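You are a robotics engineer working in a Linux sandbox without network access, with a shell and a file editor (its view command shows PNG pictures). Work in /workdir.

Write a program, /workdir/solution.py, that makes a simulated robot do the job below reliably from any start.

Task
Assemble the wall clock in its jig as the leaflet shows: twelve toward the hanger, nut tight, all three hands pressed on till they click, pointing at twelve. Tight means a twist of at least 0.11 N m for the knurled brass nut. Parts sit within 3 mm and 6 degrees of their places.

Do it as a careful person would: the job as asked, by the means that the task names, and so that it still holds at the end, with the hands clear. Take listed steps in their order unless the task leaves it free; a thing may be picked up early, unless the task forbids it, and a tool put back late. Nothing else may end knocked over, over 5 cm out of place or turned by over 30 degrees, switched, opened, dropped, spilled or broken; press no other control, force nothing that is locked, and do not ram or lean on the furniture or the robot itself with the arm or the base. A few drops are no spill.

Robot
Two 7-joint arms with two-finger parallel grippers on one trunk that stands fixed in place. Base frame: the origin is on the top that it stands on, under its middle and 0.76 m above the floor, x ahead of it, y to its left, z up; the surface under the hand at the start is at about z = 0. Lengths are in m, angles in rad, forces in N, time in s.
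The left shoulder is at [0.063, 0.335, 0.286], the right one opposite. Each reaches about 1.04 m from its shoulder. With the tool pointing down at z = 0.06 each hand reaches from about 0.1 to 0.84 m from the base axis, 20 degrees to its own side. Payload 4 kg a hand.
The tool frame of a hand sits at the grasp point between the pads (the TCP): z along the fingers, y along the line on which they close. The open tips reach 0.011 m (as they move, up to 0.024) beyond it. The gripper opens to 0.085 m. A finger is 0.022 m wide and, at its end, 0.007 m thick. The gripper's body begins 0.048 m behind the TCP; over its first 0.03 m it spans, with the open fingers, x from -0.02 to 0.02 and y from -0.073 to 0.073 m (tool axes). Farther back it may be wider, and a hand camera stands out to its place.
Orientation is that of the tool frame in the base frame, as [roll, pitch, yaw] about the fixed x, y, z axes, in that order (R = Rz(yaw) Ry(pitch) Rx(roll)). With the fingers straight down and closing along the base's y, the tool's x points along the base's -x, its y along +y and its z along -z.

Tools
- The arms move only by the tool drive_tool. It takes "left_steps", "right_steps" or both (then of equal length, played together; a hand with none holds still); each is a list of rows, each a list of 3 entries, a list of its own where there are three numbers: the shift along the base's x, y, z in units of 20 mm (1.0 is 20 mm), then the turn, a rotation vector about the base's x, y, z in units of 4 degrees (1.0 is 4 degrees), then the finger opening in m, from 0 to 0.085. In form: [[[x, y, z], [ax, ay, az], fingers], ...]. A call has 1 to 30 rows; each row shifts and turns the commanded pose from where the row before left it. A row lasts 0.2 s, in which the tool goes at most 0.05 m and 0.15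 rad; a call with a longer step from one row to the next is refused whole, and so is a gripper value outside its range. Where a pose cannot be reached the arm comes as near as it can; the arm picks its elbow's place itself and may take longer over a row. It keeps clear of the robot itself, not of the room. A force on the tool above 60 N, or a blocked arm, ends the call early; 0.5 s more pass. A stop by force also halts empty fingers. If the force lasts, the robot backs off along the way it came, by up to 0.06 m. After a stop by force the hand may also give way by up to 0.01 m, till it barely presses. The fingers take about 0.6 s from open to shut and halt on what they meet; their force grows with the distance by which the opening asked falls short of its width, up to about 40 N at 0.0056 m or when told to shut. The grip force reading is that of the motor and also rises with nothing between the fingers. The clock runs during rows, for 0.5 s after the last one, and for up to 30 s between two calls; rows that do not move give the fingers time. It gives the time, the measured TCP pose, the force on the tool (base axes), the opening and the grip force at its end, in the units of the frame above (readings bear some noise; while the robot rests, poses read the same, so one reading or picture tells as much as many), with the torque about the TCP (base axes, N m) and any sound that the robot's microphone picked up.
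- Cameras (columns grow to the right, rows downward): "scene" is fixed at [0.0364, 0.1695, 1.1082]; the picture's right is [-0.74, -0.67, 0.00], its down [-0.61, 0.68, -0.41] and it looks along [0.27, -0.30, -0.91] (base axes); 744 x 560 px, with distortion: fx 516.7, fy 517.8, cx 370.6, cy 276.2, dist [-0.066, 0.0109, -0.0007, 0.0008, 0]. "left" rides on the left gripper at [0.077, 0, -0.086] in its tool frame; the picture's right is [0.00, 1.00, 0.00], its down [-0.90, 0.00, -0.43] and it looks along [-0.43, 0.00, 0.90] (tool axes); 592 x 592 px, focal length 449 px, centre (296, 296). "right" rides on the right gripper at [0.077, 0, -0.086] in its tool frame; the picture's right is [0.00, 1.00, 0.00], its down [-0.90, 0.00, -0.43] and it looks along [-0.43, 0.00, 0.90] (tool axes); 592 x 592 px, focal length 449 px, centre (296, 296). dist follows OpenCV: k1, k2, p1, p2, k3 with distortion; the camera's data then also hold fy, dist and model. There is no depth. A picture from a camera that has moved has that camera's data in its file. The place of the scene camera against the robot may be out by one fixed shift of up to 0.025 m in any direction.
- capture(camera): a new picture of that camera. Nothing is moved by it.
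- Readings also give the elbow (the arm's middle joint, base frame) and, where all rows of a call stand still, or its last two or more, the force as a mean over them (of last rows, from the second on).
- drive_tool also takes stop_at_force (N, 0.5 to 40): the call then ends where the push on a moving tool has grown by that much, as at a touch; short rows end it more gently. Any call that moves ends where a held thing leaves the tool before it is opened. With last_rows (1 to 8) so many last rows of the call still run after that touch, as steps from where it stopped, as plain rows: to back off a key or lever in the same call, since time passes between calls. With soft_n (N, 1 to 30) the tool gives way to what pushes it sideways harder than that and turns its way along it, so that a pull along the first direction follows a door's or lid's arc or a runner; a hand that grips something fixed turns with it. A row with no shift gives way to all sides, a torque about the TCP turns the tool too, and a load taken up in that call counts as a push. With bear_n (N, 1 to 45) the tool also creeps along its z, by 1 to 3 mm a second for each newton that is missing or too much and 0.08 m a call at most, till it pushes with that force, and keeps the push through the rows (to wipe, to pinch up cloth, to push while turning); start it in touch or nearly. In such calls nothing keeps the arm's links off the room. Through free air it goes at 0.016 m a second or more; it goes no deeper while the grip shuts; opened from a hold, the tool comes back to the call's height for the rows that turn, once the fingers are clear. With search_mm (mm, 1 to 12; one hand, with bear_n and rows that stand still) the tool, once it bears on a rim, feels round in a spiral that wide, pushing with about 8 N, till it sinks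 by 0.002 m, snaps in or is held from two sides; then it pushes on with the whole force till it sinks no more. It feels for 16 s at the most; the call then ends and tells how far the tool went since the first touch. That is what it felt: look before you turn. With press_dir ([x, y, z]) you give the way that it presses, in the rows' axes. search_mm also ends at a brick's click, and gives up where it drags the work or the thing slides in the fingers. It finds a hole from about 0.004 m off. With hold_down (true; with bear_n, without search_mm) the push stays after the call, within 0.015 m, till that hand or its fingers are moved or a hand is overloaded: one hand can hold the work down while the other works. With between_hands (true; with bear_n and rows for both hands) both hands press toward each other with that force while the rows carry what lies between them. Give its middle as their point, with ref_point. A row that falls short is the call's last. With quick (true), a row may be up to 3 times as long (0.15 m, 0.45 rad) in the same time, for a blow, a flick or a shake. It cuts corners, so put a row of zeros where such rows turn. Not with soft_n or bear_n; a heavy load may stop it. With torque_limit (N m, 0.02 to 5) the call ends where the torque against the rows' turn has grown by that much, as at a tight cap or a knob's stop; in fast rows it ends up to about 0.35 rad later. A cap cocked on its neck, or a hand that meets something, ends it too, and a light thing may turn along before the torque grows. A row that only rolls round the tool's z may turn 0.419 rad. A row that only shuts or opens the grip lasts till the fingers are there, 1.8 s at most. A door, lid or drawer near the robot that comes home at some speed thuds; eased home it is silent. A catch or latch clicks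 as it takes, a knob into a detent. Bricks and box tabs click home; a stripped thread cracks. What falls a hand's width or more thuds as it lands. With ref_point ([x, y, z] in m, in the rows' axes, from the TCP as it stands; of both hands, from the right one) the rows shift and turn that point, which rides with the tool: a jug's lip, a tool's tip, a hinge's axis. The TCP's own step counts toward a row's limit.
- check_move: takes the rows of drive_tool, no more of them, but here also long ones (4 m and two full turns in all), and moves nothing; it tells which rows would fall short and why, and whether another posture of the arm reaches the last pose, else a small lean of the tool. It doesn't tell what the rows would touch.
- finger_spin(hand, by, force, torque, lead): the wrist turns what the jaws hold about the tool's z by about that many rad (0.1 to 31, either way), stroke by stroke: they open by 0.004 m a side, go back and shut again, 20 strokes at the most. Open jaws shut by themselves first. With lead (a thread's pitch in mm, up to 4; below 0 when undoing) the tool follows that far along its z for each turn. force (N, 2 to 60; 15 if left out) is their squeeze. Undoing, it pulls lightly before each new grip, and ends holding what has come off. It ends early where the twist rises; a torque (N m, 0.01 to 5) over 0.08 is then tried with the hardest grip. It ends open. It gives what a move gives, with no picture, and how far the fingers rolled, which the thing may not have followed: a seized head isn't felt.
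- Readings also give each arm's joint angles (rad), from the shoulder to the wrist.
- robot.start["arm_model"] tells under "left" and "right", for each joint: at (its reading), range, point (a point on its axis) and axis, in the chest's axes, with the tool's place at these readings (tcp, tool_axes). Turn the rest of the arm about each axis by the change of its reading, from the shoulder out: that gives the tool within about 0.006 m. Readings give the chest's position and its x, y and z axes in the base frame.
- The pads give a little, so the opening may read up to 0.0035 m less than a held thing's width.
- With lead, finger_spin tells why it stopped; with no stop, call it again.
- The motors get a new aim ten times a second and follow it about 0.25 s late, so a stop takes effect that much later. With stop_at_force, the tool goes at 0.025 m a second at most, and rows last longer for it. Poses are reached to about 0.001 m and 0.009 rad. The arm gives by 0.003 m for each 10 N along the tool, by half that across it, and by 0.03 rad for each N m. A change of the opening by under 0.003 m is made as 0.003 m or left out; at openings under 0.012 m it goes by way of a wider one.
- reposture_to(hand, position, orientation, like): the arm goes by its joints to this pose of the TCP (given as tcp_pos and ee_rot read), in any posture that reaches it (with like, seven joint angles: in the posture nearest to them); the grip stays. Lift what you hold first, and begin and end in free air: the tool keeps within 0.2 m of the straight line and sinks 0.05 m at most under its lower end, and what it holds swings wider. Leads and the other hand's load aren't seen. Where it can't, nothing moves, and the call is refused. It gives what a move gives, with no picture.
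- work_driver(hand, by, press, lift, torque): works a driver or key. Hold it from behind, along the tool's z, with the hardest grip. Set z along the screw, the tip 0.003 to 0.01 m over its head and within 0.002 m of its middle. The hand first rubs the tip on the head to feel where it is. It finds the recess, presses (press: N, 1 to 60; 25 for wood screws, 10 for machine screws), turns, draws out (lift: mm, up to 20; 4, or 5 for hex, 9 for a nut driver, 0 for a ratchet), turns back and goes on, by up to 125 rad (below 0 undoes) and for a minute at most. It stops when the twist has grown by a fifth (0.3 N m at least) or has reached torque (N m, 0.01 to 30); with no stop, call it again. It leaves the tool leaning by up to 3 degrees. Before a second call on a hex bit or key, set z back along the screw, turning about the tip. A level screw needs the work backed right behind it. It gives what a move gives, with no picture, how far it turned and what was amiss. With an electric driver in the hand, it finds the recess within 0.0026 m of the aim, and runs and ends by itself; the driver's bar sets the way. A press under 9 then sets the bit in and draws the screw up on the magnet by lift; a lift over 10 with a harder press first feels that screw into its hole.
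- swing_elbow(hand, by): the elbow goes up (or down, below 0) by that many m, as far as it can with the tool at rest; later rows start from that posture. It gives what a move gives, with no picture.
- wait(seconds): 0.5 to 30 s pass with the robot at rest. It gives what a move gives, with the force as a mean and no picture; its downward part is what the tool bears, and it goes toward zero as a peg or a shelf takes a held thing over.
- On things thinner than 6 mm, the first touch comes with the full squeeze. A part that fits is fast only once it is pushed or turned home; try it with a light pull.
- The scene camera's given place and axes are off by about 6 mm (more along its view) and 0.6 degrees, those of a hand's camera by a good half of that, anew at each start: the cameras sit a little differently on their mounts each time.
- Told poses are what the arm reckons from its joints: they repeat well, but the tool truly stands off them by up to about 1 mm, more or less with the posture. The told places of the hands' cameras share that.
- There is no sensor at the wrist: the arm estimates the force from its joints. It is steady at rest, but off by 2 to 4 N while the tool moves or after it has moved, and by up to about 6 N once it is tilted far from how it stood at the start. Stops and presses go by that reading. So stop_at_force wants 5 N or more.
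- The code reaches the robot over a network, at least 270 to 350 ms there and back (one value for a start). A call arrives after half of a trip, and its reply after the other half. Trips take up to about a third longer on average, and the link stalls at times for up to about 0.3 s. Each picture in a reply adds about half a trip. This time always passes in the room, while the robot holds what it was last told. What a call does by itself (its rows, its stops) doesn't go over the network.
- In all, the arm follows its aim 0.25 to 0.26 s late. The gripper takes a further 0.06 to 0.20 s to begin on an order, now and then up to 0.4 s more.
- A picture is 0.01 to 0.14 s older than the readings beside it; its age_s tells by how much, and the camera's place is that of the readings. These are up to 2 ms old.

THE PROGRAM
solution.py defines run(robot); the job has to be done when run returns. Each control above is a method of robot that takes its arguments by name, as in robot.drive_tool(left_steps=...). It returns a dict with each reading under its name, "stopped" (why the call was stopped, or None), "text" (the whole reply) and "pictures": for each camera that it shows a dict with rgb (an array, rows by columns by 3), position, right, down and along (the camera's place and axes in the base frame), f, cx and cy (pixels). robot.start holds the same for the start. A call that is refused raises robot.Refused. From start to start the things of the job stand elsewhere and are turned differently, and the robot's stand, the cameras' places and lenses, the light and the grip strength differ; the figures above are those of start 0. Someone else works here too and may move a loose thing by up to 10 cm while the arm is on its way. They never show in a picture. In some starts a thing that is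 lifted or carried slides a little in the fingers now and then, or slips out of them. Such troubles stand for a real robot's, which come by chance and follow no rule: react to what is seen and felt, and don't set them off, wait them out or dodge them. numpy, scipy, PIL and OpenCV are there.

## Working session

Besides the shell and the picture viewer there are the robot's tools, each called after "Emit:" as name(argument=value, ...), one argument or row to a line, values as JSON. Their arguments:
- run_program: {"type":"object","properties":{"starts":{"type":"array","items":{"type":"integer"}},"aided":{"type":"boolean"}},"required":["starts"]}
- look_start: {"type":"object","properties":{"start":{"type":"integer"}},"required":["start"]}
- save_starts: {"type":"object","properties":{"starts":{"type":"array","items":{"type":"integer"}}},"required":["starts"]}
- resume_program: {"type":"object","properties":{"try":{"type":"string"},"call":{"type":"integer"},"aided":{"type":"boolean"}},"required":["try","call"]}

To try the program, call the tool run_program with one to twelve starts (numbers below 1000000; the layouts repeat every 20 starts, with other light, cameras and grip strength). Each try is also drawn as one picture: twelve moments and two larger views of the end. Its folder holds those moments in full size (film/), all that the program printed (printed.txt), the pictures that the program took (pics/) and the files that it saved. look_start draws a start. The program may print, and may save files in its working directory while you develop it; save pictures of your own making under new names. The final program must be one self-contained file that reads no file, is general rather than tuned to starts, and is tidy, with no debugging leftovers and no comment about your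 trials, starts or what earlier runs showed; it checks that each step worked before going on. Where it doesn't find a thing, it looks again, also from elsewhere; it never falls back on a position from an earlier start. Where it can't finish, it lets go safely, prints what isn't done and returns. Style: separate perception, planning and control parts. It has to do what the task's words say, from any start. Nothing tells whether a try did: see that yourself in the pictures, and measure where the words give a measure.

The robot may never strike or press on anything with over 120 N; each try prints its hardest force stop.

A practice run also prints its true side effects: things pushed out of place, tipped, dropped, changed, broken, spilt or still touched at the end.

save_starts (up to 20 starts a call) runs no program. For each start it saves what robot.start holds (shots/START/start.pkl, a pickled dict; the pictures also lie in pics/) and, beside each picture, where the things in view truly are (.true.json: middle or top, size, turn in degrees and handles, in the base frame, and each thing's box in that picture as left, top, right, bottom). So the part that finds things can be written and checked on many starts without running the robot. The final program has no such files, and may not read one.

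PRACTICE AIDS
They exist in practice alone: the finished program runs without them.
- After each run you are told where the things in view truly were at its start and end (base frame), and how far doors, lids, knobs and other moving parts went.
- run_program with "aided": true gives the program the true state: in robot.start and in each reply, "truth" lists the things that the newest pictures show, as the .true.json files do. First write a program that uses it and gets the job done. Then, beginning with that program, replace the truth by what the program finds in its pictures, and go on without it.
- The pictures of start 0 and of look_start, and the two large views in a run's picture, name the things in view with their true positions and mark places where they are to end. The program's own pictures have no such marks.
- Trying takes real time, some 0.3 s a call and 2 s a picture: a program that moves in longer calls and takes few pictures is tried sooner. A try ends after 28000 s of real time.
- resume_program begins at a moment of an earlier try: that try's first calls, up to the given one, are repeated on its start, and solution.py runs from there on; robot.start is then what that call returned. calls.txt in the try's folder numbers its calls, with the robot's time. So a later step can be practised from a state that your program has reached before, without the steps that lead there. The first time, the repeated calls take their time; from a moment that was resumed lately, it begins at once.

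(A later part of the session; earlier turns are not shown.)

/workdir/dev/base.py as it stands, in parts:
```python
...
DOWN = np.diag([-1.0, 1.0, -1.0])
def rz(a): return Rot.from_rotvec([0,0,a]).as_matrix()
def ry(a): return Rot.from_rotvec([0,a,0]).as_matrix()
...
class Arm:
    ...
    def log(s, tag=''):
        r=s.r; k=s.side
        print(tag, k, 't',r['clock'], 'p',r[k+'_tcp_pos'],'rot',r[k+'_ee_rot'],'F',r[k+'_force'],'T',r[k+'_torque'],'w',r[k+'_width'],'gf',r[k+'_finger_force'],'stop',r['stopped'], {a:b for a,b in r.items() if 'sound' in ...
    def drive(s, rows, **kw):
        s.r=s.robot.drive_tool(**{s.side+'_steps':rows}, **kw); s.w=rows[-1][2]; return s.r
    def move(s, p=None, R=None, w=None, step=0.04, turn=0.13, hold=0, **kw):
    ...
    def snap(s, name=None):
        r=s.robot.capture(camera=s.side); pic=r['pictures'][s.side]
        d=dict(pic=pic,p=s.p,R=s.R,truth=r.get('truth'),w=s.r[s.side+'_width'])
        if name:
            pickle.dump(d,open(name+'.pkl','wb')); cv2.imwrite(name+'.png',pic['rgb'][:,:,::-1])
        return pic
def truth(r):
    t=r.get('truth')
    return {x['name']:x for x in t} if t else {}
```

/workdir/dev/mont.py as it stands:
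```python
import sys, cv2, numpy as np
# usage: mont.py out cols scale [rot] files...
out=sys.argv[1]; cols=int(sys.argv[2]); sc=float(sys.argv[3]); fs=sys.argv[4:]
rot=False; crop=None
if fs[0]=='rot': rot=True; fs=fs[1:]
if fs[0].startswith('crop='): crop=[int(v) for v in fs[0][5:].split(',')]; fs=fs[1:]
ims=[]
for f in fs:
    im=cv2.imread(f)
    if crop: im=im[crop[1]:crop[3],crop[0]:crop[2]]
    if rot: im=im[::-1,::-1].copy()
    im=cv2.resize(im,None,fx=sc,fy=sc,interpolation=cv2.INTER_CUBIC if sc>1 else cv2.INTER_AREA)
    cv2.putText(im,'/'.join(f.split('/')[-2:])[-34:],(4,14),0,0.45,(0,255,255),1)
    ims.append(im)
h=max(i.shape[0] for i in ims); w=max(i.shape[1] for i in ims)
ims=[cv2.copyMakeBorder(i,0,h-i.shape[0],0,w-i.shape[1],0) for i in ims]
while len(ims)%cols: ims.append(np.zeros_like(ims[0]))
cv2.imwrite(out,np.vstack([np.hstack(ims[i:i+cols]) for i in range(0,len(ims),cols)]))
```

View /workdir/view/a.png

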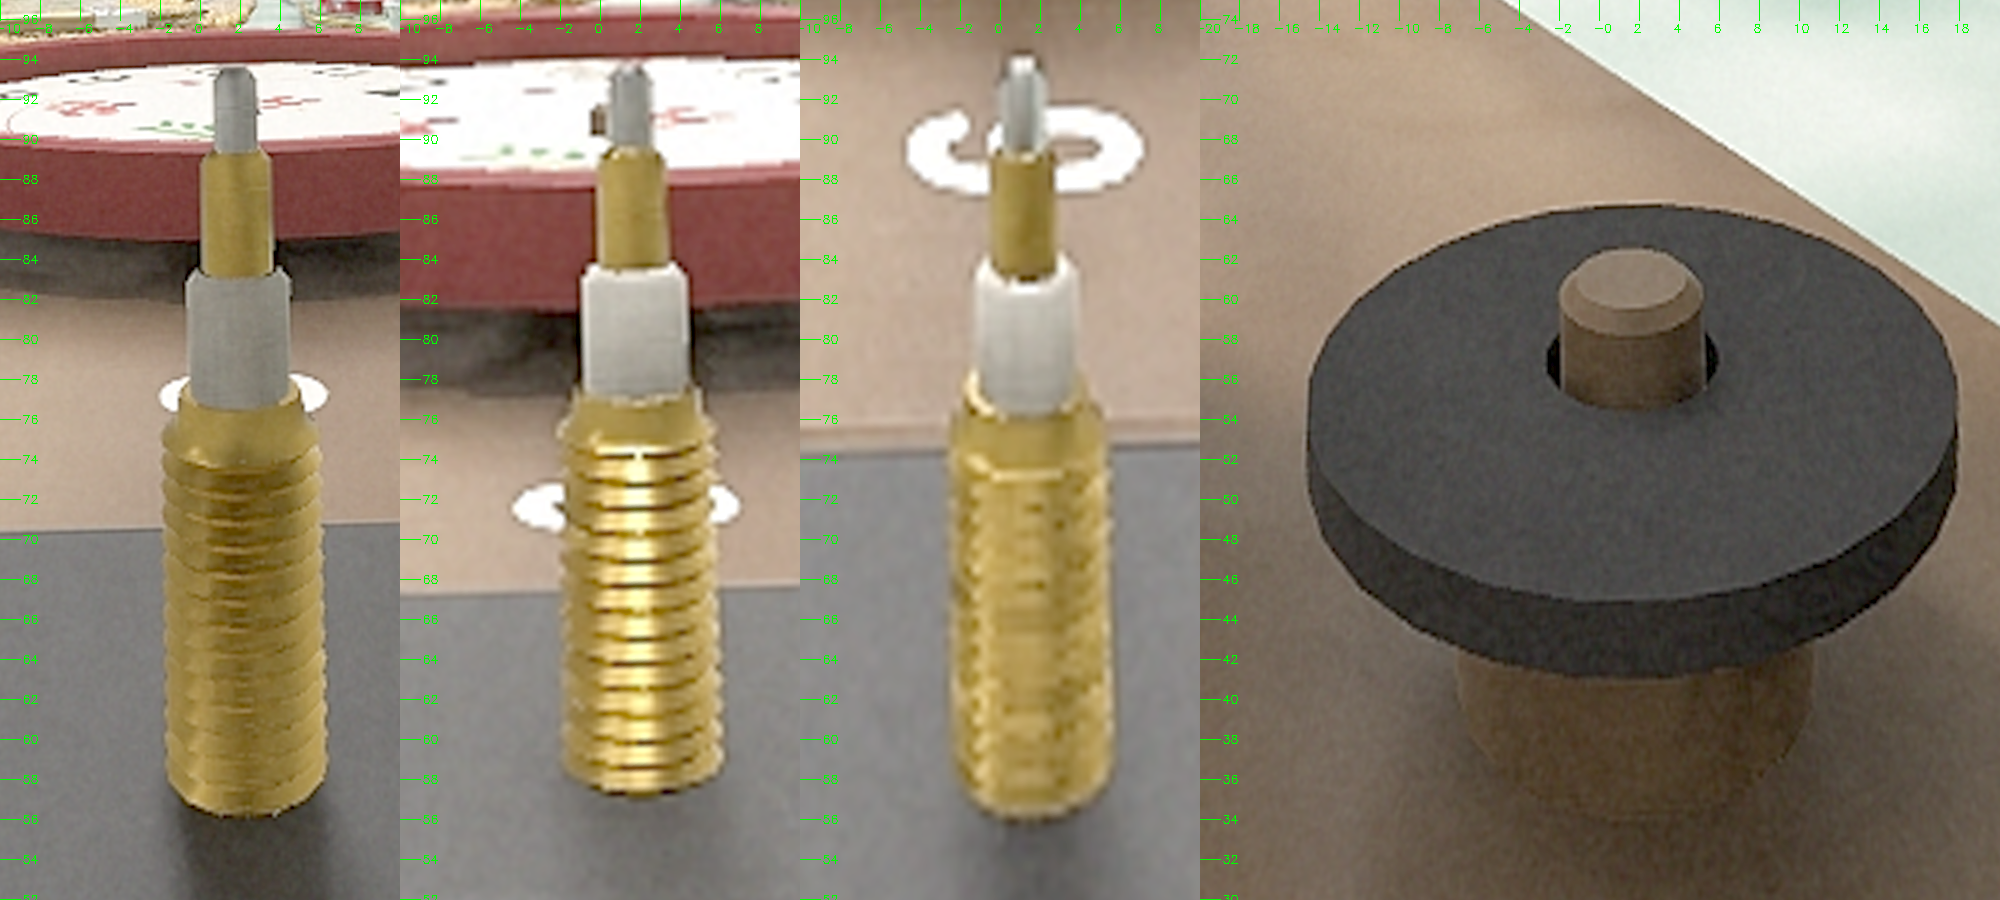

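View /workdir/view/b.png

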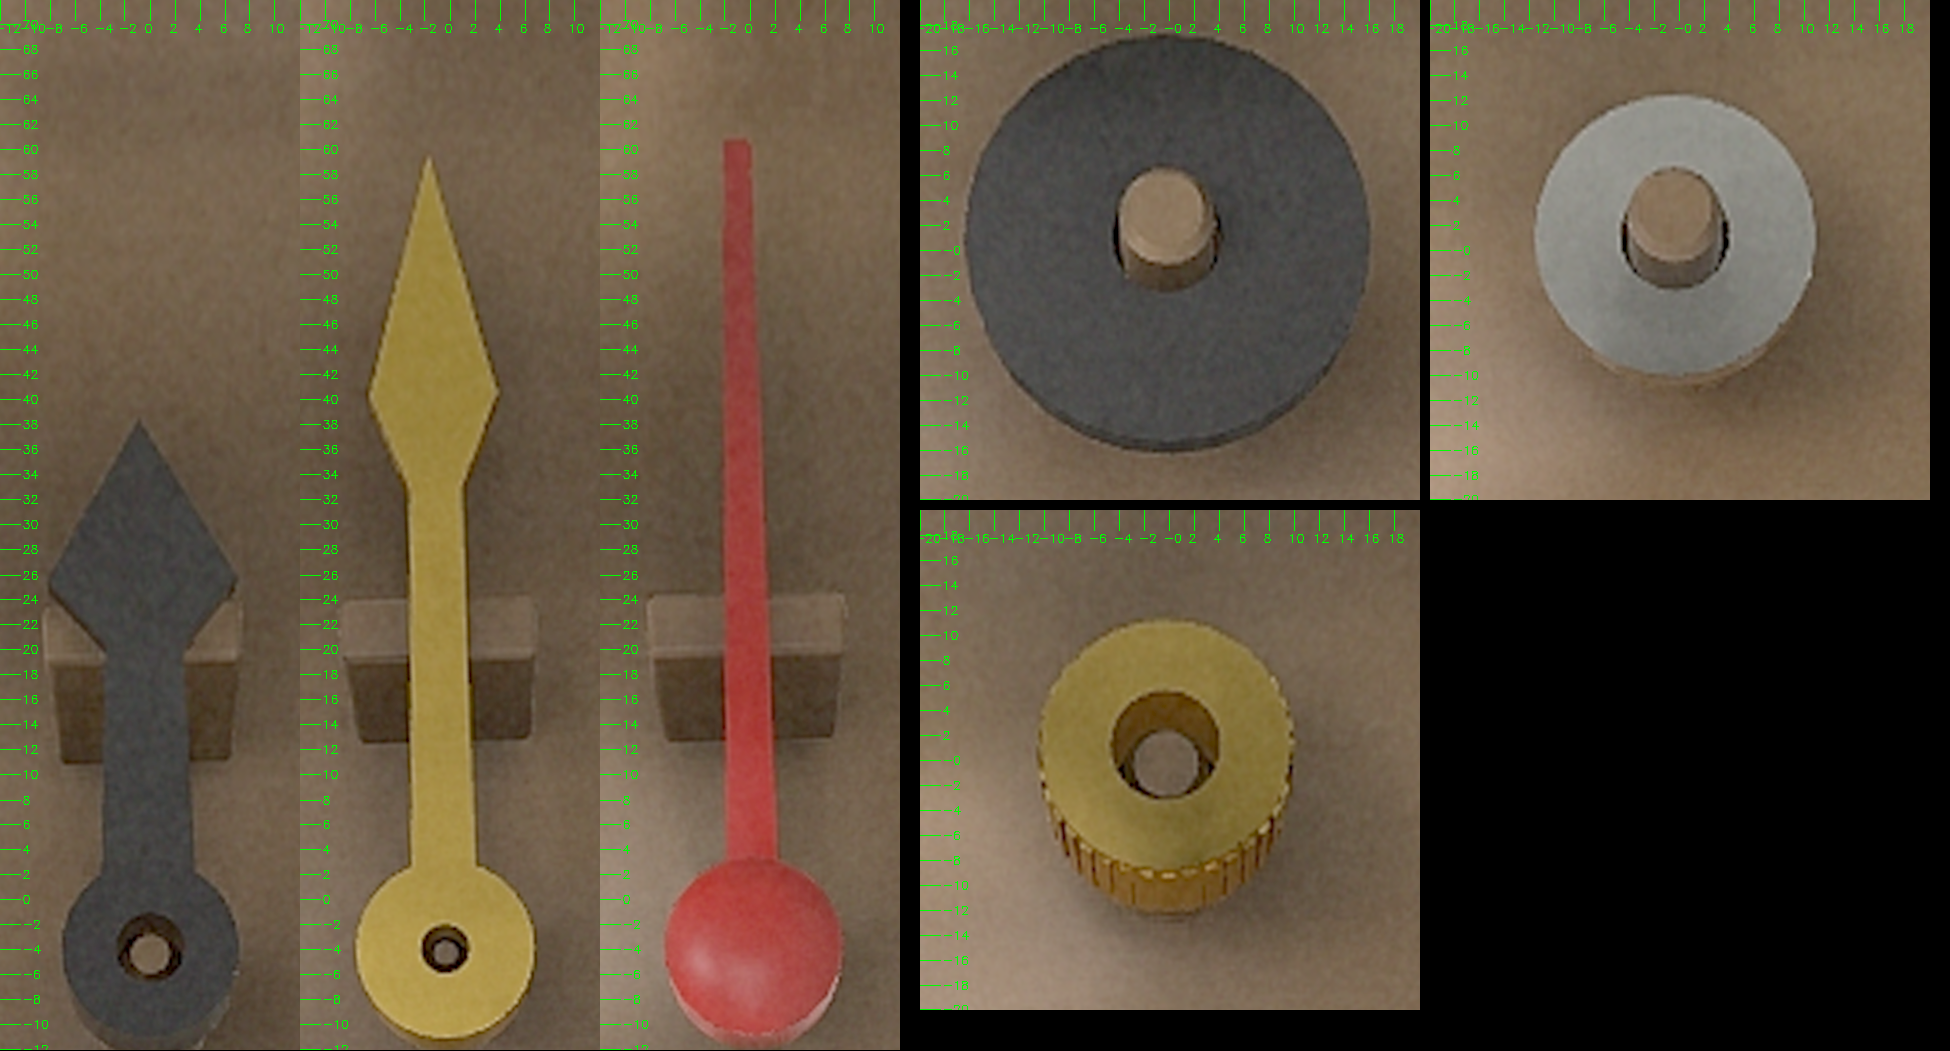

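```bash
cd /workdir; cat dev/base.py > solution.py; cat >> solution.py <<'EOF'
CAM=np.array([0.077,0,-0.086]); CA=np.arcsin(0.4305)
def campose(target, dist, yaw, elev):
    R=rz(np.radians(yaw))@ry(-(np.pi/2-np.radians(elev)-CA))@DOWN
    along=R@np.array([-np.sin(CA),0,np.cos(CA)])
    return np.array(target)-dist*along-R@CAM, R
def run(robot):
    T=truth(robot.start)
    L=Arm(robot,'left'); A=Arm(robot,'right')
    B=np.array(T['clock work board']['centre']); B[2]=0
    A.move(A.p+[-0.05,0,0.12]); print(A.r['right_elbow'])
    A.move([0.32,-0.27,0.6],DOWN); A.log(); print(A.r['right_elbow'],A.r['right_joint angles'])
    def go(p,R,name):
        L.move(p,R,hold=1); L.log(name); print(L.r['left_joint angles'], L.r.get("left joints allow a turn about the tool's z of")); L.snap(name)
    go([0.33,0.12,0.40],DOWN,'top')
    tg=B+[0,0.2,0.053]; k=0
    for yaw,el,d,dx,dy in [(0,64.5,0.25,0,0),(0,64.5,0.2,0.04,0.06),(0,64.5,0.2,0.04,-0.07),(-45,64.5,0.2,0,0),(-90,64.5,0.2,0,0),(-90,85,0.22,0,0),(-90,45,0.22,0,0),(-130,64.5,0.2,0,0),(0,88,0.22,0,0),(30,64.5,0.2,0,0)]:
        p,R=campose(tg+[dx,dy,0],d,yaw,el); go(p,R,f'cal{k:02d}'); k+=1
    # fine positioning
    for tgt in [B+[0,0,0.13],B+[0.052,-0.262,0.1],B+[-0.062,-0.135,0.1]]:
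        L.move(tgt,DOWN,w=0.04)
        for i in range(5):
            print('err mm',np.round((L.p-tgt)*1000,2),'deg',np.round(np.degrees(Rot.from_matrix(L.R@DOWN.T).as_rotvec()),2), L.r['left_force'])
            L.move(tgt,DOWN)
        for i in range(6):
            p0=L.p; L.drive([[[0.01,0,0],[0,0,0],0.04]]); print('step .2 x',np.round((L.p-p0)*1000,2))
        for i in range(6):
            p0=L.p; L.drive([[[0,-0.01,0],[0,0,0],0.04]]); print('step -.2 y',np.round((L.p-p0)*1000,2))
    # touch
    for w in [0.0,0.02,0.04]:
        L.move(B+[-0.06,-0.08,0.1],DOWN,w=w)
        L.move(B+[-0.06,-0.08,0.069],DOWN,w=w,hold=2); L.log('above')
        for i in range(9):
            L.drive([[[0,0,-0.05],[0,0,0],w]]+[[[0,0,0],[0,0,0],w]]*2); L.log('t')
            if L.r['left_force'][2]>12: break
        L.move(B+[-0.06,-0.08,0.075],DOWN,w=w,hold=2); L.log('above')
        L.drive([[[0,0,-0.25],[0,0,0],w]]*4,stop_at_force=6); L.log('guard'); print(L.r['text'])
    L.move(B+[-0.06,-0.08,0.15],DOWN)
EOF
```

```text
(no output)
```

Emit:
run_program(
  starts=[2],
  aided=true,
)

```text
start 2: the program ran to its end; ended at 150 s after 118 calls; force stops 0; side effects: none; picture: runs/005_start2/film.png
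truly, at the start (base frame, m): rubber gasket middle [0.307, -0.005, 0.054], turned -90.0 degrees; berry clock dial middle [0.255, 0.33, 0.057], turned -55.0 degrees; steel washer middle [0.307, -0.07, 0.053], turned -90.0 degrees; knurled brass nut middle [0.307, -0.132, 0.054], turned -90.0 degrees; hour hand middle [0.21, -0.005, 0.057], turned -90.0 degrees; minute hand middle [0.221, -0.069, 0.057], turned -90.0 degrees; second hand middle [0.221, -0.132, 0.058], turned -90.0 degrees; leaflet middle [0.58, -0.115, 0.373], turned -90.0 degrees; drying box door middle [0.451, -0.076, 0.127], turned to 0.0 degrees (shut 0.0, open 110.0); drying box knob middle [0.444, -0.254, 0.08], turned to -35.0 degrees (shut -35.0, open 35.0); drying box plug middle [0.37, -0.448, 0.16], turned 180.0 degrees; clock movement middle [0.268, 0.13, 0.066], turned -90.0 degrees; clock work board middle [0.255, 0.13, 0.03], turned -90.0 degrees; drying box cord middle [0.421, -0.39, 0.031]; press screw middle [0.67, 0.319, 0.203], turned to 0.0 degrees (shut 0.0, open 1620.0)
truly, at the end (base frame, m): rubber gasket middle [0.307, -0.005, 0.054], turned -90.0 degrees; berry clock dial middle [0.255, 0.33, 0.057], turned -55.0 degrees; steel washer middle [0.307, -0.07, 0.053], turned -90.0 degrees; knurled brass nut middle [0.307, -0.132, 0.054], turned -90.0 degrees; hour hand middle [0.21, -0.005, 0.057], turned -90.0 degrees; minute hand middle [0.221, -0.069, 0.057], turned -90.0 degrees; second hand middle [0.221, -0.132, 0.058], turned -90.0 degrees; clock movement middle [0.268, 0.13, 0.066], turned -90.0 degrees; clock work board middle [0.255, 0.13, 0.03], turned -90.0 degrees; drying box door middle [0.451, -0.076, 0.127], turned to 0.0 degrees (shut 0.0, open 110.0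); leaflet middle [0.58, -0.115, 0.373], turned -90.0 degrees; drying box knob middle [0.444, -0.254, 0.08], turned to -35.0 degrees (shut -35.0, open 35.0); drying box plug middle [0.37, -0.448, 0.16], turned 180.0 degrees
truly, parts that move: drying box door turns from 0 (shut) to 110 (open) degrees: 0 at the start, 0 to 0 on the way, 0 at the end; drying box knob turns from -35 (shut) to 35 (open) degrees: -35 at the start, -35 to -35 on the way, -35 at the end; press screw turns from 0 (shut) to 1620 (open) degrees: 0 at the start, 0 to 0 on the way, 0 at the end; press ram slides from 0 (shut) to 36 (open) mm: 0 at the start, 0 to 0 on the way, 0 at the end; press plate slides from 0 (shut) to 14 (open) mm: -0 at the start, -0 to -0 on the way, -0 at the end
.086] F [-0.3, 0.0, 3.2] T [0.08, 0.14, -0.01] w 0.04 gf 0.1 stop None {}
t left t 132.4 p [0.2839, 0.0634, 0.098] rot [-3.07, 0.024, -3.088] F [0.6, 2.0, 2.1] T [-0.17, 0.27, -0.1] w 0.04 gf 0.0 stop None {}
t left t 133.9 p [0.284, 0.0634, 0.0972] rot [-3.07, 0.023, -3.088] F [-1.0, 0.3, 0.0] T [-0.04, 0.06, -0.08] w 0.04 gf 0.0 stop None {}
t left t 135.3 p [0.2849, 0.0632, 0.0958] rot [-3.07, 0.024, -3.088] F [0.8, -0.4, -0.2] T [-0.08, 0.31, -0.19] w 0.04 gf 0.1 stop None {}
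t left t 136.9 p [0.2849, 0.0625, 0.0951] rot [-3.07, 0.024, -3.079] F [-0.2, -2.2, 0.8] T [0.21, 0.02, 0.05] w 0.04 gf 0.0 stop None {}
t left t 138.5 p [0.2861, 0.0627, 0.095] rot [-3.061, 0.023, -3.078] F [-0.3, -1.9, -0.2] T [0.19, 0.13, 0.1] w 0.04 gf 0.0 stop None {}
t left t 140.7 p [0.2824, 0.0652, 0.093] rot [-3.065, 0.016, -3.086] F [0.6, -1.6, 1.3] T [0.24, 0.02, -0.12] w 0.04 gf 0.1 stop None {}
t left t 142.4 p [0.2826, 0.0647, 0.0916] rot [-3.063, 0.016, -3.086] F [0.2, -0.6, 2.1] T [0.02, 0.07, -0.09] w 0.04 gf 0.1 stop None {}
t left t 144.6 p [0.2847, 0.0645, 0.0927] rot [-3.063, 0.015, -3.088] F [1.0, -1.3, 1.9] T [0.2, 0.3, -0.18] w 0.04 gf 0.1 stop None {}
t left t 146.1 p [0.2844, 0.0647, 0.0915] rot [-3.063, 0.015, -3.088] F [0.8, -0.6, 2.0] T [0.23, 0.27, -0.01] w 0.04 gf 0.1 stop None {}
above left t 147.1 p [0.2833, 0.0645, 0.0917] rot [-3.064, 0.016, -3.086] F [-0.4, 0.3, 0.2] T [-0.06, 0.04, -0.05] w 0.04 gf 0.0 stop None {}
guard left t 148.6 p [0.2844, 0.0655, 0.0816] rot [-3.063, 0.014, -3.086] F [0.1, 1.4, 0.8] T [-0.19, 0.19, -0.21] w 0.04 gf 0.0 stop None {}
clock: 148.6
left_tcp_pos: [0.2844, 0.0655, 0.0816]
left_ee_rot: [-3.063, 0.014, -3.086]
left_force: [0.1, 1.4, 0.8]
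left_torque: [-0.19, 0.19, -0.21]
left_width: 0.04
left_finger_force: 0.0
left_joint angles: [3.061, -1.112, 1.6, 2.244, 1.276, 1.213, 0.965]
left_elbow: [0.4339, 0.3481, 0.4779]
left hand out of reach, approached as far as the arm can: row 3 (row 3: joint 1 at its end (1 is at the shoulder); short by 0.006 m and 0.0 rad)
right_tcp_pos: [0.3371, -0.2453, 0.5417]
right_ee_rot: [-3.14, 0.002, 3.138]
right_force: [-0.1, 1.5, -0.2]
right_torque: [-0.14, 0.12, -0.11]
right_width: 0.0853
right_finger_force: 0.1
right_joint angles: [-0.503, 0.07, -0.89, 1.047, 0.065, 2.047, 2.782]
right_elbow: [0.0778, -0.349, 0.7061]
left joints allow a turn about the tool's z of: [2.094, -4.014]
chest position: [-0.0001, -0.0001, 0.2858]
chest axes: [[1.0, 0.0, 0.0], [0.0, 1.0, 0.0], [0.0, 0.0, 1.0]]
```

```bash
cd /workdir; R=runs/005_start2; cut -c1-200 $R/printed.txt | head -90; python3 dev/mont.py view/a.png 4 0.8 rot $R/top.png $R/cal*.png
```

```text
[0.08, -0.3489, 0.706]
 right t 3.0 p [0.3371, -0.2453, 0.5418] rot [-3.14, 0.004, 3.138] F [1.4, 1.4, -0.7] T [-0.2, 0.19, -0.15] w 0.0853 gf 0.0 stop None {}
[0.0771, -0.3481, 0.706] [-0.504, 0.07, -0.89, 1.047, 0.063, 2.047, 2.784]
top left t 4.2 p [0.3298, 0.1204, 0.4001] rot [-3.141, 0.002, 3.142] F [0.0, 0.2, 0.5] T [-0.08, -0.04, -0.05] w 0.0853 gf 0.0 stop None {}
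[0.293, 0.082, -0.401, 1.482, 0.033, 1.583, 2.449] [0.524, -5.411]
cal00 left t 7.5 p [0.2244, 0.3295, 0.1929] rot [-3.139, 0.0, 3.14] F [-0.8, -2.5, 0.6] T [0.31, -0.05, -0.08] w 0.0853 gf 0.0 stop None {}
[0.257, -0.204, 0.211, 2.445, 0.054, 0.897, 3.06] [0.0, -6.283]
cal01 left t 10.8 p [0.2864, 0.3905, 0.1475] rot [-3.141, -0.002, 3.142] F [-0.7, 1.1, 2.0] T [-0.12, -0.12, -0.05] w 0.0853 gf 0.1 stop None {}
[1.679, -0.258, 1.813, 2.409, 0.391, 0.709, 2.983] [1.571, -6.283]
cal02 left t 13.5 p [0.2854, 0.2594, 0.1477] rot [3.138, 0.0, 3.141] F [-0.5, 1.0, 2.2] T [-0.21, 0.02, -0.04] w 0.0853 gf 0.0 stop None {}
[2.25, -0.271, 1.808, 2.403, 0.41, 0.717, 2.391] [2.094, -5.934]
cal03 left t 16.6 p [0.2484, 0.3365, 0.1477] rot [3.138, 0.005, 2.36] F [-0.9, -1.9, 0.5] T [0.2, -0.01, -0.05] w 0.0853 gf 0.1 stop None {}
[1.831, -0.726, 1.23, 2.524, 0.801, 1.065, 2.763] [0.698, -6.283]
cal04 left t 19.6 p [0.2549, 0.3401, 0.1477] rot [-3.14, 0.0, 1.567] F [1.7, -0.7, 0.1] T [0.01, 0.2, -0.18] w 0.0853 gf 0.1 stop None {}
[2.164, -1.223, 0.944, 2.499, 0.866, 1.628, 3.061] [0.0, -6.283]
cal05 left t 21.8 p [0.2549, 0.3067, 0.1642] rot [-3.141, -0.363, 1.573] F [-1.0, -0.5, 1.1] T [-0.09, -0.1, 0.1] w 0.0853 gf 0.0 stop None {}
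[2.642, -0.925, 1.297, 2.409, 0.822, 1.607, 2.827] [0.349, -6.283]
cal06 left t 23.8 p [0.2546, 0.3411, 0.1594] rot [-3.141, -0.043, 1.569] F [-0.7, 0.5, 1.1] T [-0.06, 0.19, 0.07] w 0.0853 gf 0.0 stop None {}
[2.176, -1.155, 0.949, 2.477, 0.834, 1.627, 3.065] [0.0, 0.0]
cal07 left t 25.4 p [0.2546, 0.341, 0.1593] rot [-3.14, -0.049, 1.569] F [-0.9, 0.6, 1.2] T [-0.07, 0.16, 0.08] w 0.0853 gf 0.1 stop None {}
[2.18, -1.152, 0.953, 2.477, 0.834, 1.625, 3.061] [0.0, 0.0]
cal08 left t 29.6 p [0.2838, 0.3313, 0.1635] rot [3.136, -0.403, -3.138] F [1.0, 0.0, 1.3] T [0.09, -0.04, -0.11] w 0.0853 gf 0.0 stop None {}
[2.196, -0.974, 1.541, 2.114, 0.675, 1.497, 2.1] [1.571, -6.109]
cal09 left t 32.4 p [0.247, 0.3253, 0.1465] rot [3.14, -0.007, -2.616] F [0.6, 1.5, 1.9] T [-0.13, 0.17, 0.08] w 0.0853 gf 0.1 stop None {}
[1.836, -0.625, 1.292, 2.522, 0.744, 0.969, 1.529] [2.094, -5.585]
err mm [-0.8 -1.3  0.6] deg [-0.09  0.   -0.21] [0.0, -0.4, 1.8]
err mm [ 0.8  1.3 -0.1] deg [-0.21 -0.11 -0.09] [-0.4, 0.7, 2.5]
err mm [ 0.4 -0.2 -0.1] deg [-0.21 -0.06  0.43] [-1.0, 1.2, 2.2]
err mm [-0.7 -0.1 -0.4] deg [ 0.32 -0.11 -0.09] [0.0, 1.0, 1.3]
err mm [-0.1 -0.3  0.1] deg [-0.21  0.   -0.21] [0.8, 0.0, 1.1]
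step .2 x [-0.2  0.2 -0.2]
step .2 x [ 0.9 -0.1  1.3]
step .2 x [ 0.   0.1 -0.1]
step .2 x [0. 0. 0.]
step .2 x [0. 0. 0.]
step .2 x [0. 0. 0.]
step -.2 y [0. 0. 0.]
step -.2 y [0. 0. 0.]
step -.2 y [ 1.2 -0.2 -0.1]
step -.2 y [0.1 0.  0.1]
step -.2 y [0. 0. 0.]
step -.2 y [ 0.  -0.9 -0.2]
err mm [-39.6 209.4  25. ] deg [-0.21 -0.    0.21] [0.8, -0.2, 2.1]
err mm [-37.9 207.6  25.2] deg [-0.21 -0.    0.32] [0.1, 0.2, 1.1]
err mm [-36.3 206.1  25.2] deg [-0.21 -0.    0.32] [-1.3, -1.0, 0.6]
err mm [-35.3 204.9  26.1] deg [-0.78 -0.41  0.78] [-0.6, -0.4, 1.0]
err mm [-33.7 203.1  26. ] deg [-0.78 -0.41  0.78] [1.2, -0.9, -0.1]
step .2 x [1. 0. 0.]
step .2 x [-0.5  0.   0. ]
step .2 x [0. 0. 0.]
step .2 x [ 1.1 -0.1  0.1]
step .2 x [-0.1  0.   0. ]
step .2 x [0. 0. 0.]
step -.2 y [0. 0. 0.]
step -.2 y [0. 0. 0.]
step -.2 y [0. 0. 0.]
step -.2 y [ 0.  -1.2  0. ]
step -.2 y [0.  0.1 0. ]
step -.2 y [ 0.  -0.2 -0.1]
err mm [82.4 72.9 26.1] deg [-1.29 -0.3   1.29] [-0.9, 0.0, 1.1]
err mm [83.3 72.3 27.1] deg [-1.29 -0.3   1.29] [-2.2, 0.1, 0.9]
err mm [83.2 71.2 26.8] deg [-1.69 -0.65  1.29] [-2.6, 0.5, 0.3]
err mm [83.2 70.5 26.6] deg [-1.69 -0.65  1.29] [-3.2, -0.2, 1.1]
err mm [83.2 70.5 26.7] deg [-1.69 -0.65  1.29] [-3.0, -0.2, 1.2]
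step .2 x [0. 0. 0.]
step .2 x [ 0.9 -0.1 -0.1]
step .2 x [-0.1 -0.1 -0.1]
step .2 x [0.  0.  0.1]
step .2 x [ 0.   0.  -0.1]
step .2 x [0. 0. 0.]
step -.2 y [0.1 0.1 0. ]
step -.2 y [-0.1  0.   0. ]
step -.2 y [ 0.  -0.1  0. ]
step -.2 y [ 0.6 -1.1  0.2]
step -.2 y [0.  0.2 0.2]
step -.2 y [ 0.1  0.  -0.1]
above left t 93.9 p [0.2776, 0.0636, 0.1269] rot [-3.103, 0.009, -3.11] F [-1.5, -0.3, -0.3] T [0.03, -0.1, -0.02] w 0.0 gf 28.8 stop None {}
t left t 95.3 p [0.2775, 0.0635, 0.1256] rot [-3.103, 0.009, -3.11] F [0.2, 0.3, 0.6] T [0.03, 0.24, -0.03] w 0.0 gf 28.6 stop None {}
t left t 96.7 p [0.2775, 0.0645, 0.1245] rot [-3.103, 0.01, -3.11] F [0.0, 1.2, 0.8] T [-0.2, 0.05, 0.03] w 0.0 gf 28.7 stop None {}
t left t 98.3 p [0.2783, 0.0642, 0.1235] rot [-3.103, 0.009, -3.11] F [0.3, -0.6, 1.1] T [0.13, 0.15, -0.1] w 0.0 gf 28.1 stop None {}
t left t 99.9 p [0.2794, 0.0636, 0.1234] rot [-3.102, 0.017, -3.11] F [-0.1, -1.1, 2.1] T [-0.1, 0.16, -0.11] w 0.0 gf 29.1 stop None {}
t left t 101.5 p [0.2793, 0.0636, 0.1224] rot [-3.102, 0.017, -3.11] F [-2.2, -0.3, 1.9] T [-0.07, -0.26, -0.14] w 0.0 gf 29.0 stop None {}
t left t 103.0 p [0.2794, 0.0636, 0.1224] rot [-3.102, 0.017, -3.11] F [-2.2, -0.4, 1.8] T [-0.06, -0.26, -0.14] w 0.0 gf 28.8 stop None {}
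t left t 104.4 p [0.2792, 0.0637, 0.1213] rot [-3.102, 0.017, -3.11] F [-1.8, -1.6, 1.4] T [0.17, -0.26, -0.04] w 0.0 gf 29.6 stop None {}
t left t 105.8 p [0.2793, 0.0637, 0.1203] rot [-3.102, 0.017, -3.11] F [-0.8, -1.3, 1.9] T [0.23, 0.04, -0.05] w 0.0 gf 28.9 stop None {}
t left t 107.5 p [0.2802, 0.0633, 0.1202] rot [-3.096, 0.018, -3.105] F [-1.6, 0.3, 0.8] T [0.01, -0.12, -0.12] w 0.0 gf 29.1 stop None {}
above left t 108.5 p [0.2802, 0.0634, 0.1202] rot [-3.096, 0.018, -3.105] F [-1.5, 0.4, 1.0] T [0.0, -0.13, -0.11] w 0.0 gf 28.9 stop None {}
guard left t 110.0 p [0.2811, 0.0647, 0.1102] rot [-3.089, 0.018, -3.105] F [-0.2, 1.3, 2.0] T [-0.34, 0.04, -0.09] w 0.0 gf 28.7 stop None {}
clock: 110.0
left_tcp_pos: [0.2811, 0.0647, 0.1102]
```

View /workdir/runs/005_start2/film.png

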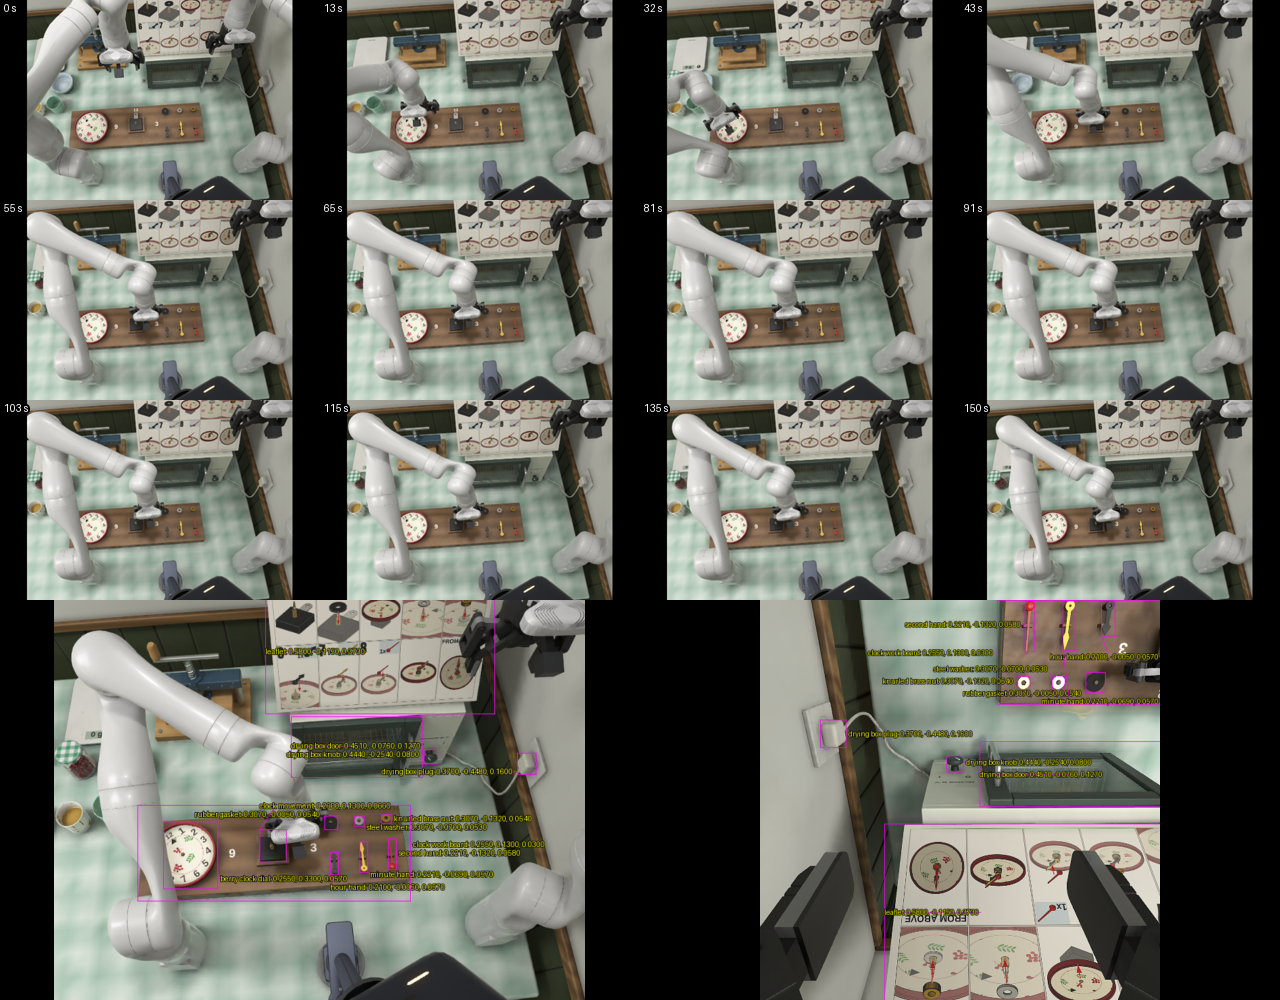

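View /workdir/view/a.png

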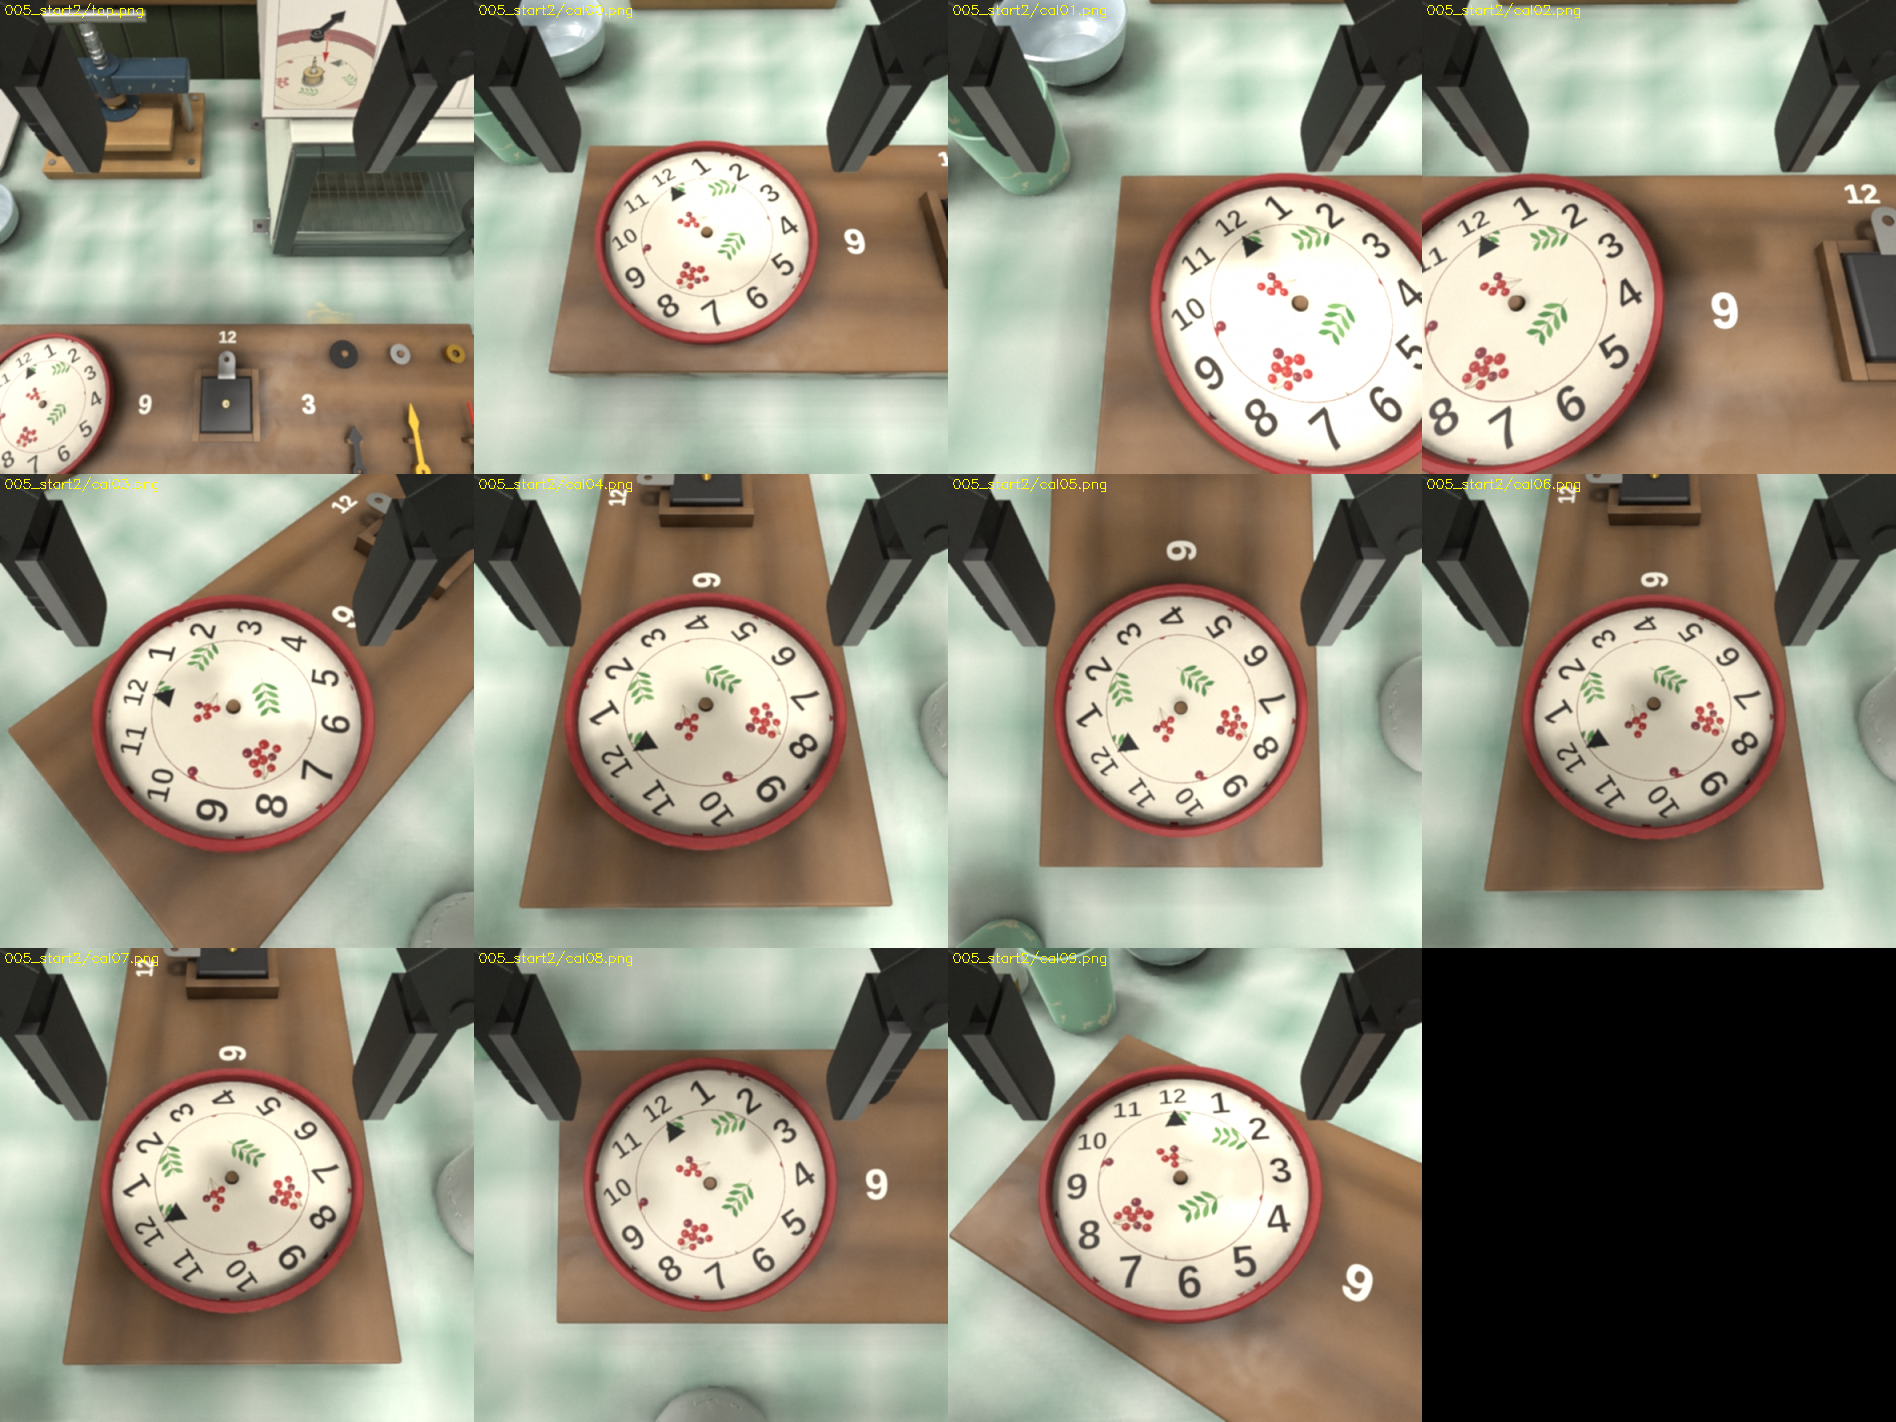

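```bash
cd /workdir; cat dev/base.py > solution.py; cat >> solution.py <<'EOF'
def run(robot):
    T=truth(robot.start)
    L=Arm(robot,'left'); A=Arm(robot,'right')
    B=np.array(T['clock work board']['centre']); B[2]=0
    A.move([0.36,A.p[1],0.45],DOWN); print(A.r['right_elbow'],A.r['right_joint angles'])
    A.r=robot.swing_elbow(hand='right',by=0.2); print(A.r['text'])
    A.move([0.42,-0.30,0.62],ry(-0.7)@DOWN); A.log(); print(A.r['right_elbow'],A.r['right_joint angles'])
    L.r=robot.reposture_to(hand='left',position=[0.3,0.08,0.3],orientation=[np.pi,0,np.pi],like=[0.8,0.2,0,1.6,0,1.3,2.3]); print(L.r['text'])
    L.move(B+[0,0,0.14],DOWN,w=0.04); print(L.r['left_joint angles'])
    rng=np.random.default_rng(0)
    log=[]; cmd=np.zeros(3); rc=np.zeros(3)
    def step(d,rv=(0,0,0),n=1,hold=0):
        nonlocal cmd,rc
        d=np.array(d,float); rv=np.array(rv,float)
        L.drive([[(d/n/20).tolist(),(rv/n/4).tolist(),0.04]]*n+[[[0,0,0],[0,0,0],0.04]]*hold); cmd=cmd+d; rc=rc+rv
        e=(L.p-p0)*1000-cmd; er=np.degrees(Rot.from_matrix(L.R@DOWN.T).as_rotvec())-rc
        print('d',np.round(d,2),'cmd',np.round(cmd,2),'meas',np.round((L.p-p0)*1000,1),'err',np.round(e,2),'rot',np.round(er,2),'t',L.r['clock'])
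    p0=L.p; print(p0)
    np.set_printoptions(suppress=True,linewidth=200)
    for i in range(14): step([0.2,0,0])
    for i in range(14): step([-0.2,0,0])
    for i in range(3): step([0,0,0])
    for i in range(25): step(rng.uniform(-6,6,3)-cmd)
    for i in range(10): step(rng.uniform(-6,6,3)-cmd,n=3,hold=3)
    for i in range(8): step([0,0,0],[0,0,0.15])
    for i in range(8): step([0,0,0],[0,0,-0.15])
    for i in range(6): step([0,0,5*(-1)**i])
    # touch
    for w in [0.0,0.02,0.04]:
        L.move(B+[-0.06,-0.08,0.14],DOWN,w=w)
        L.move(B+[-0.06,-0.08,0.069],DOWN,w=w,hold=2); L.log('above')
        for i in range(12):
            L.drive([[[0,0,-0.05],[0,0,0],w]]+[[[0,0,0],[0,0,0],w]]*2); L.log('t')
            if L.r['left_force'][2]>12: break
        L.move(B+[-0.06,-0.08,0.078],DOWN,w=w,hold=2); L.log('above')
        L.drive([[[0,0,-0.25],[0,0,0],w]]*5,stop_at_force=6); L.log('guard')
    print(L.r['text'])
    for tgt in [B+[-0.06,-0.08,0.15],B+[0.052,-0.262,0.1],B+[-0.062,-0.135,0.1],B+[-0.062,-0.262,0.1],B+[0,0,0.13]]:
        L.move(tgt,DOWN); L.log(); print(L.r['left_joint angles'],L.r['left_elbow'])
EOF
```

```text
(no output)
```

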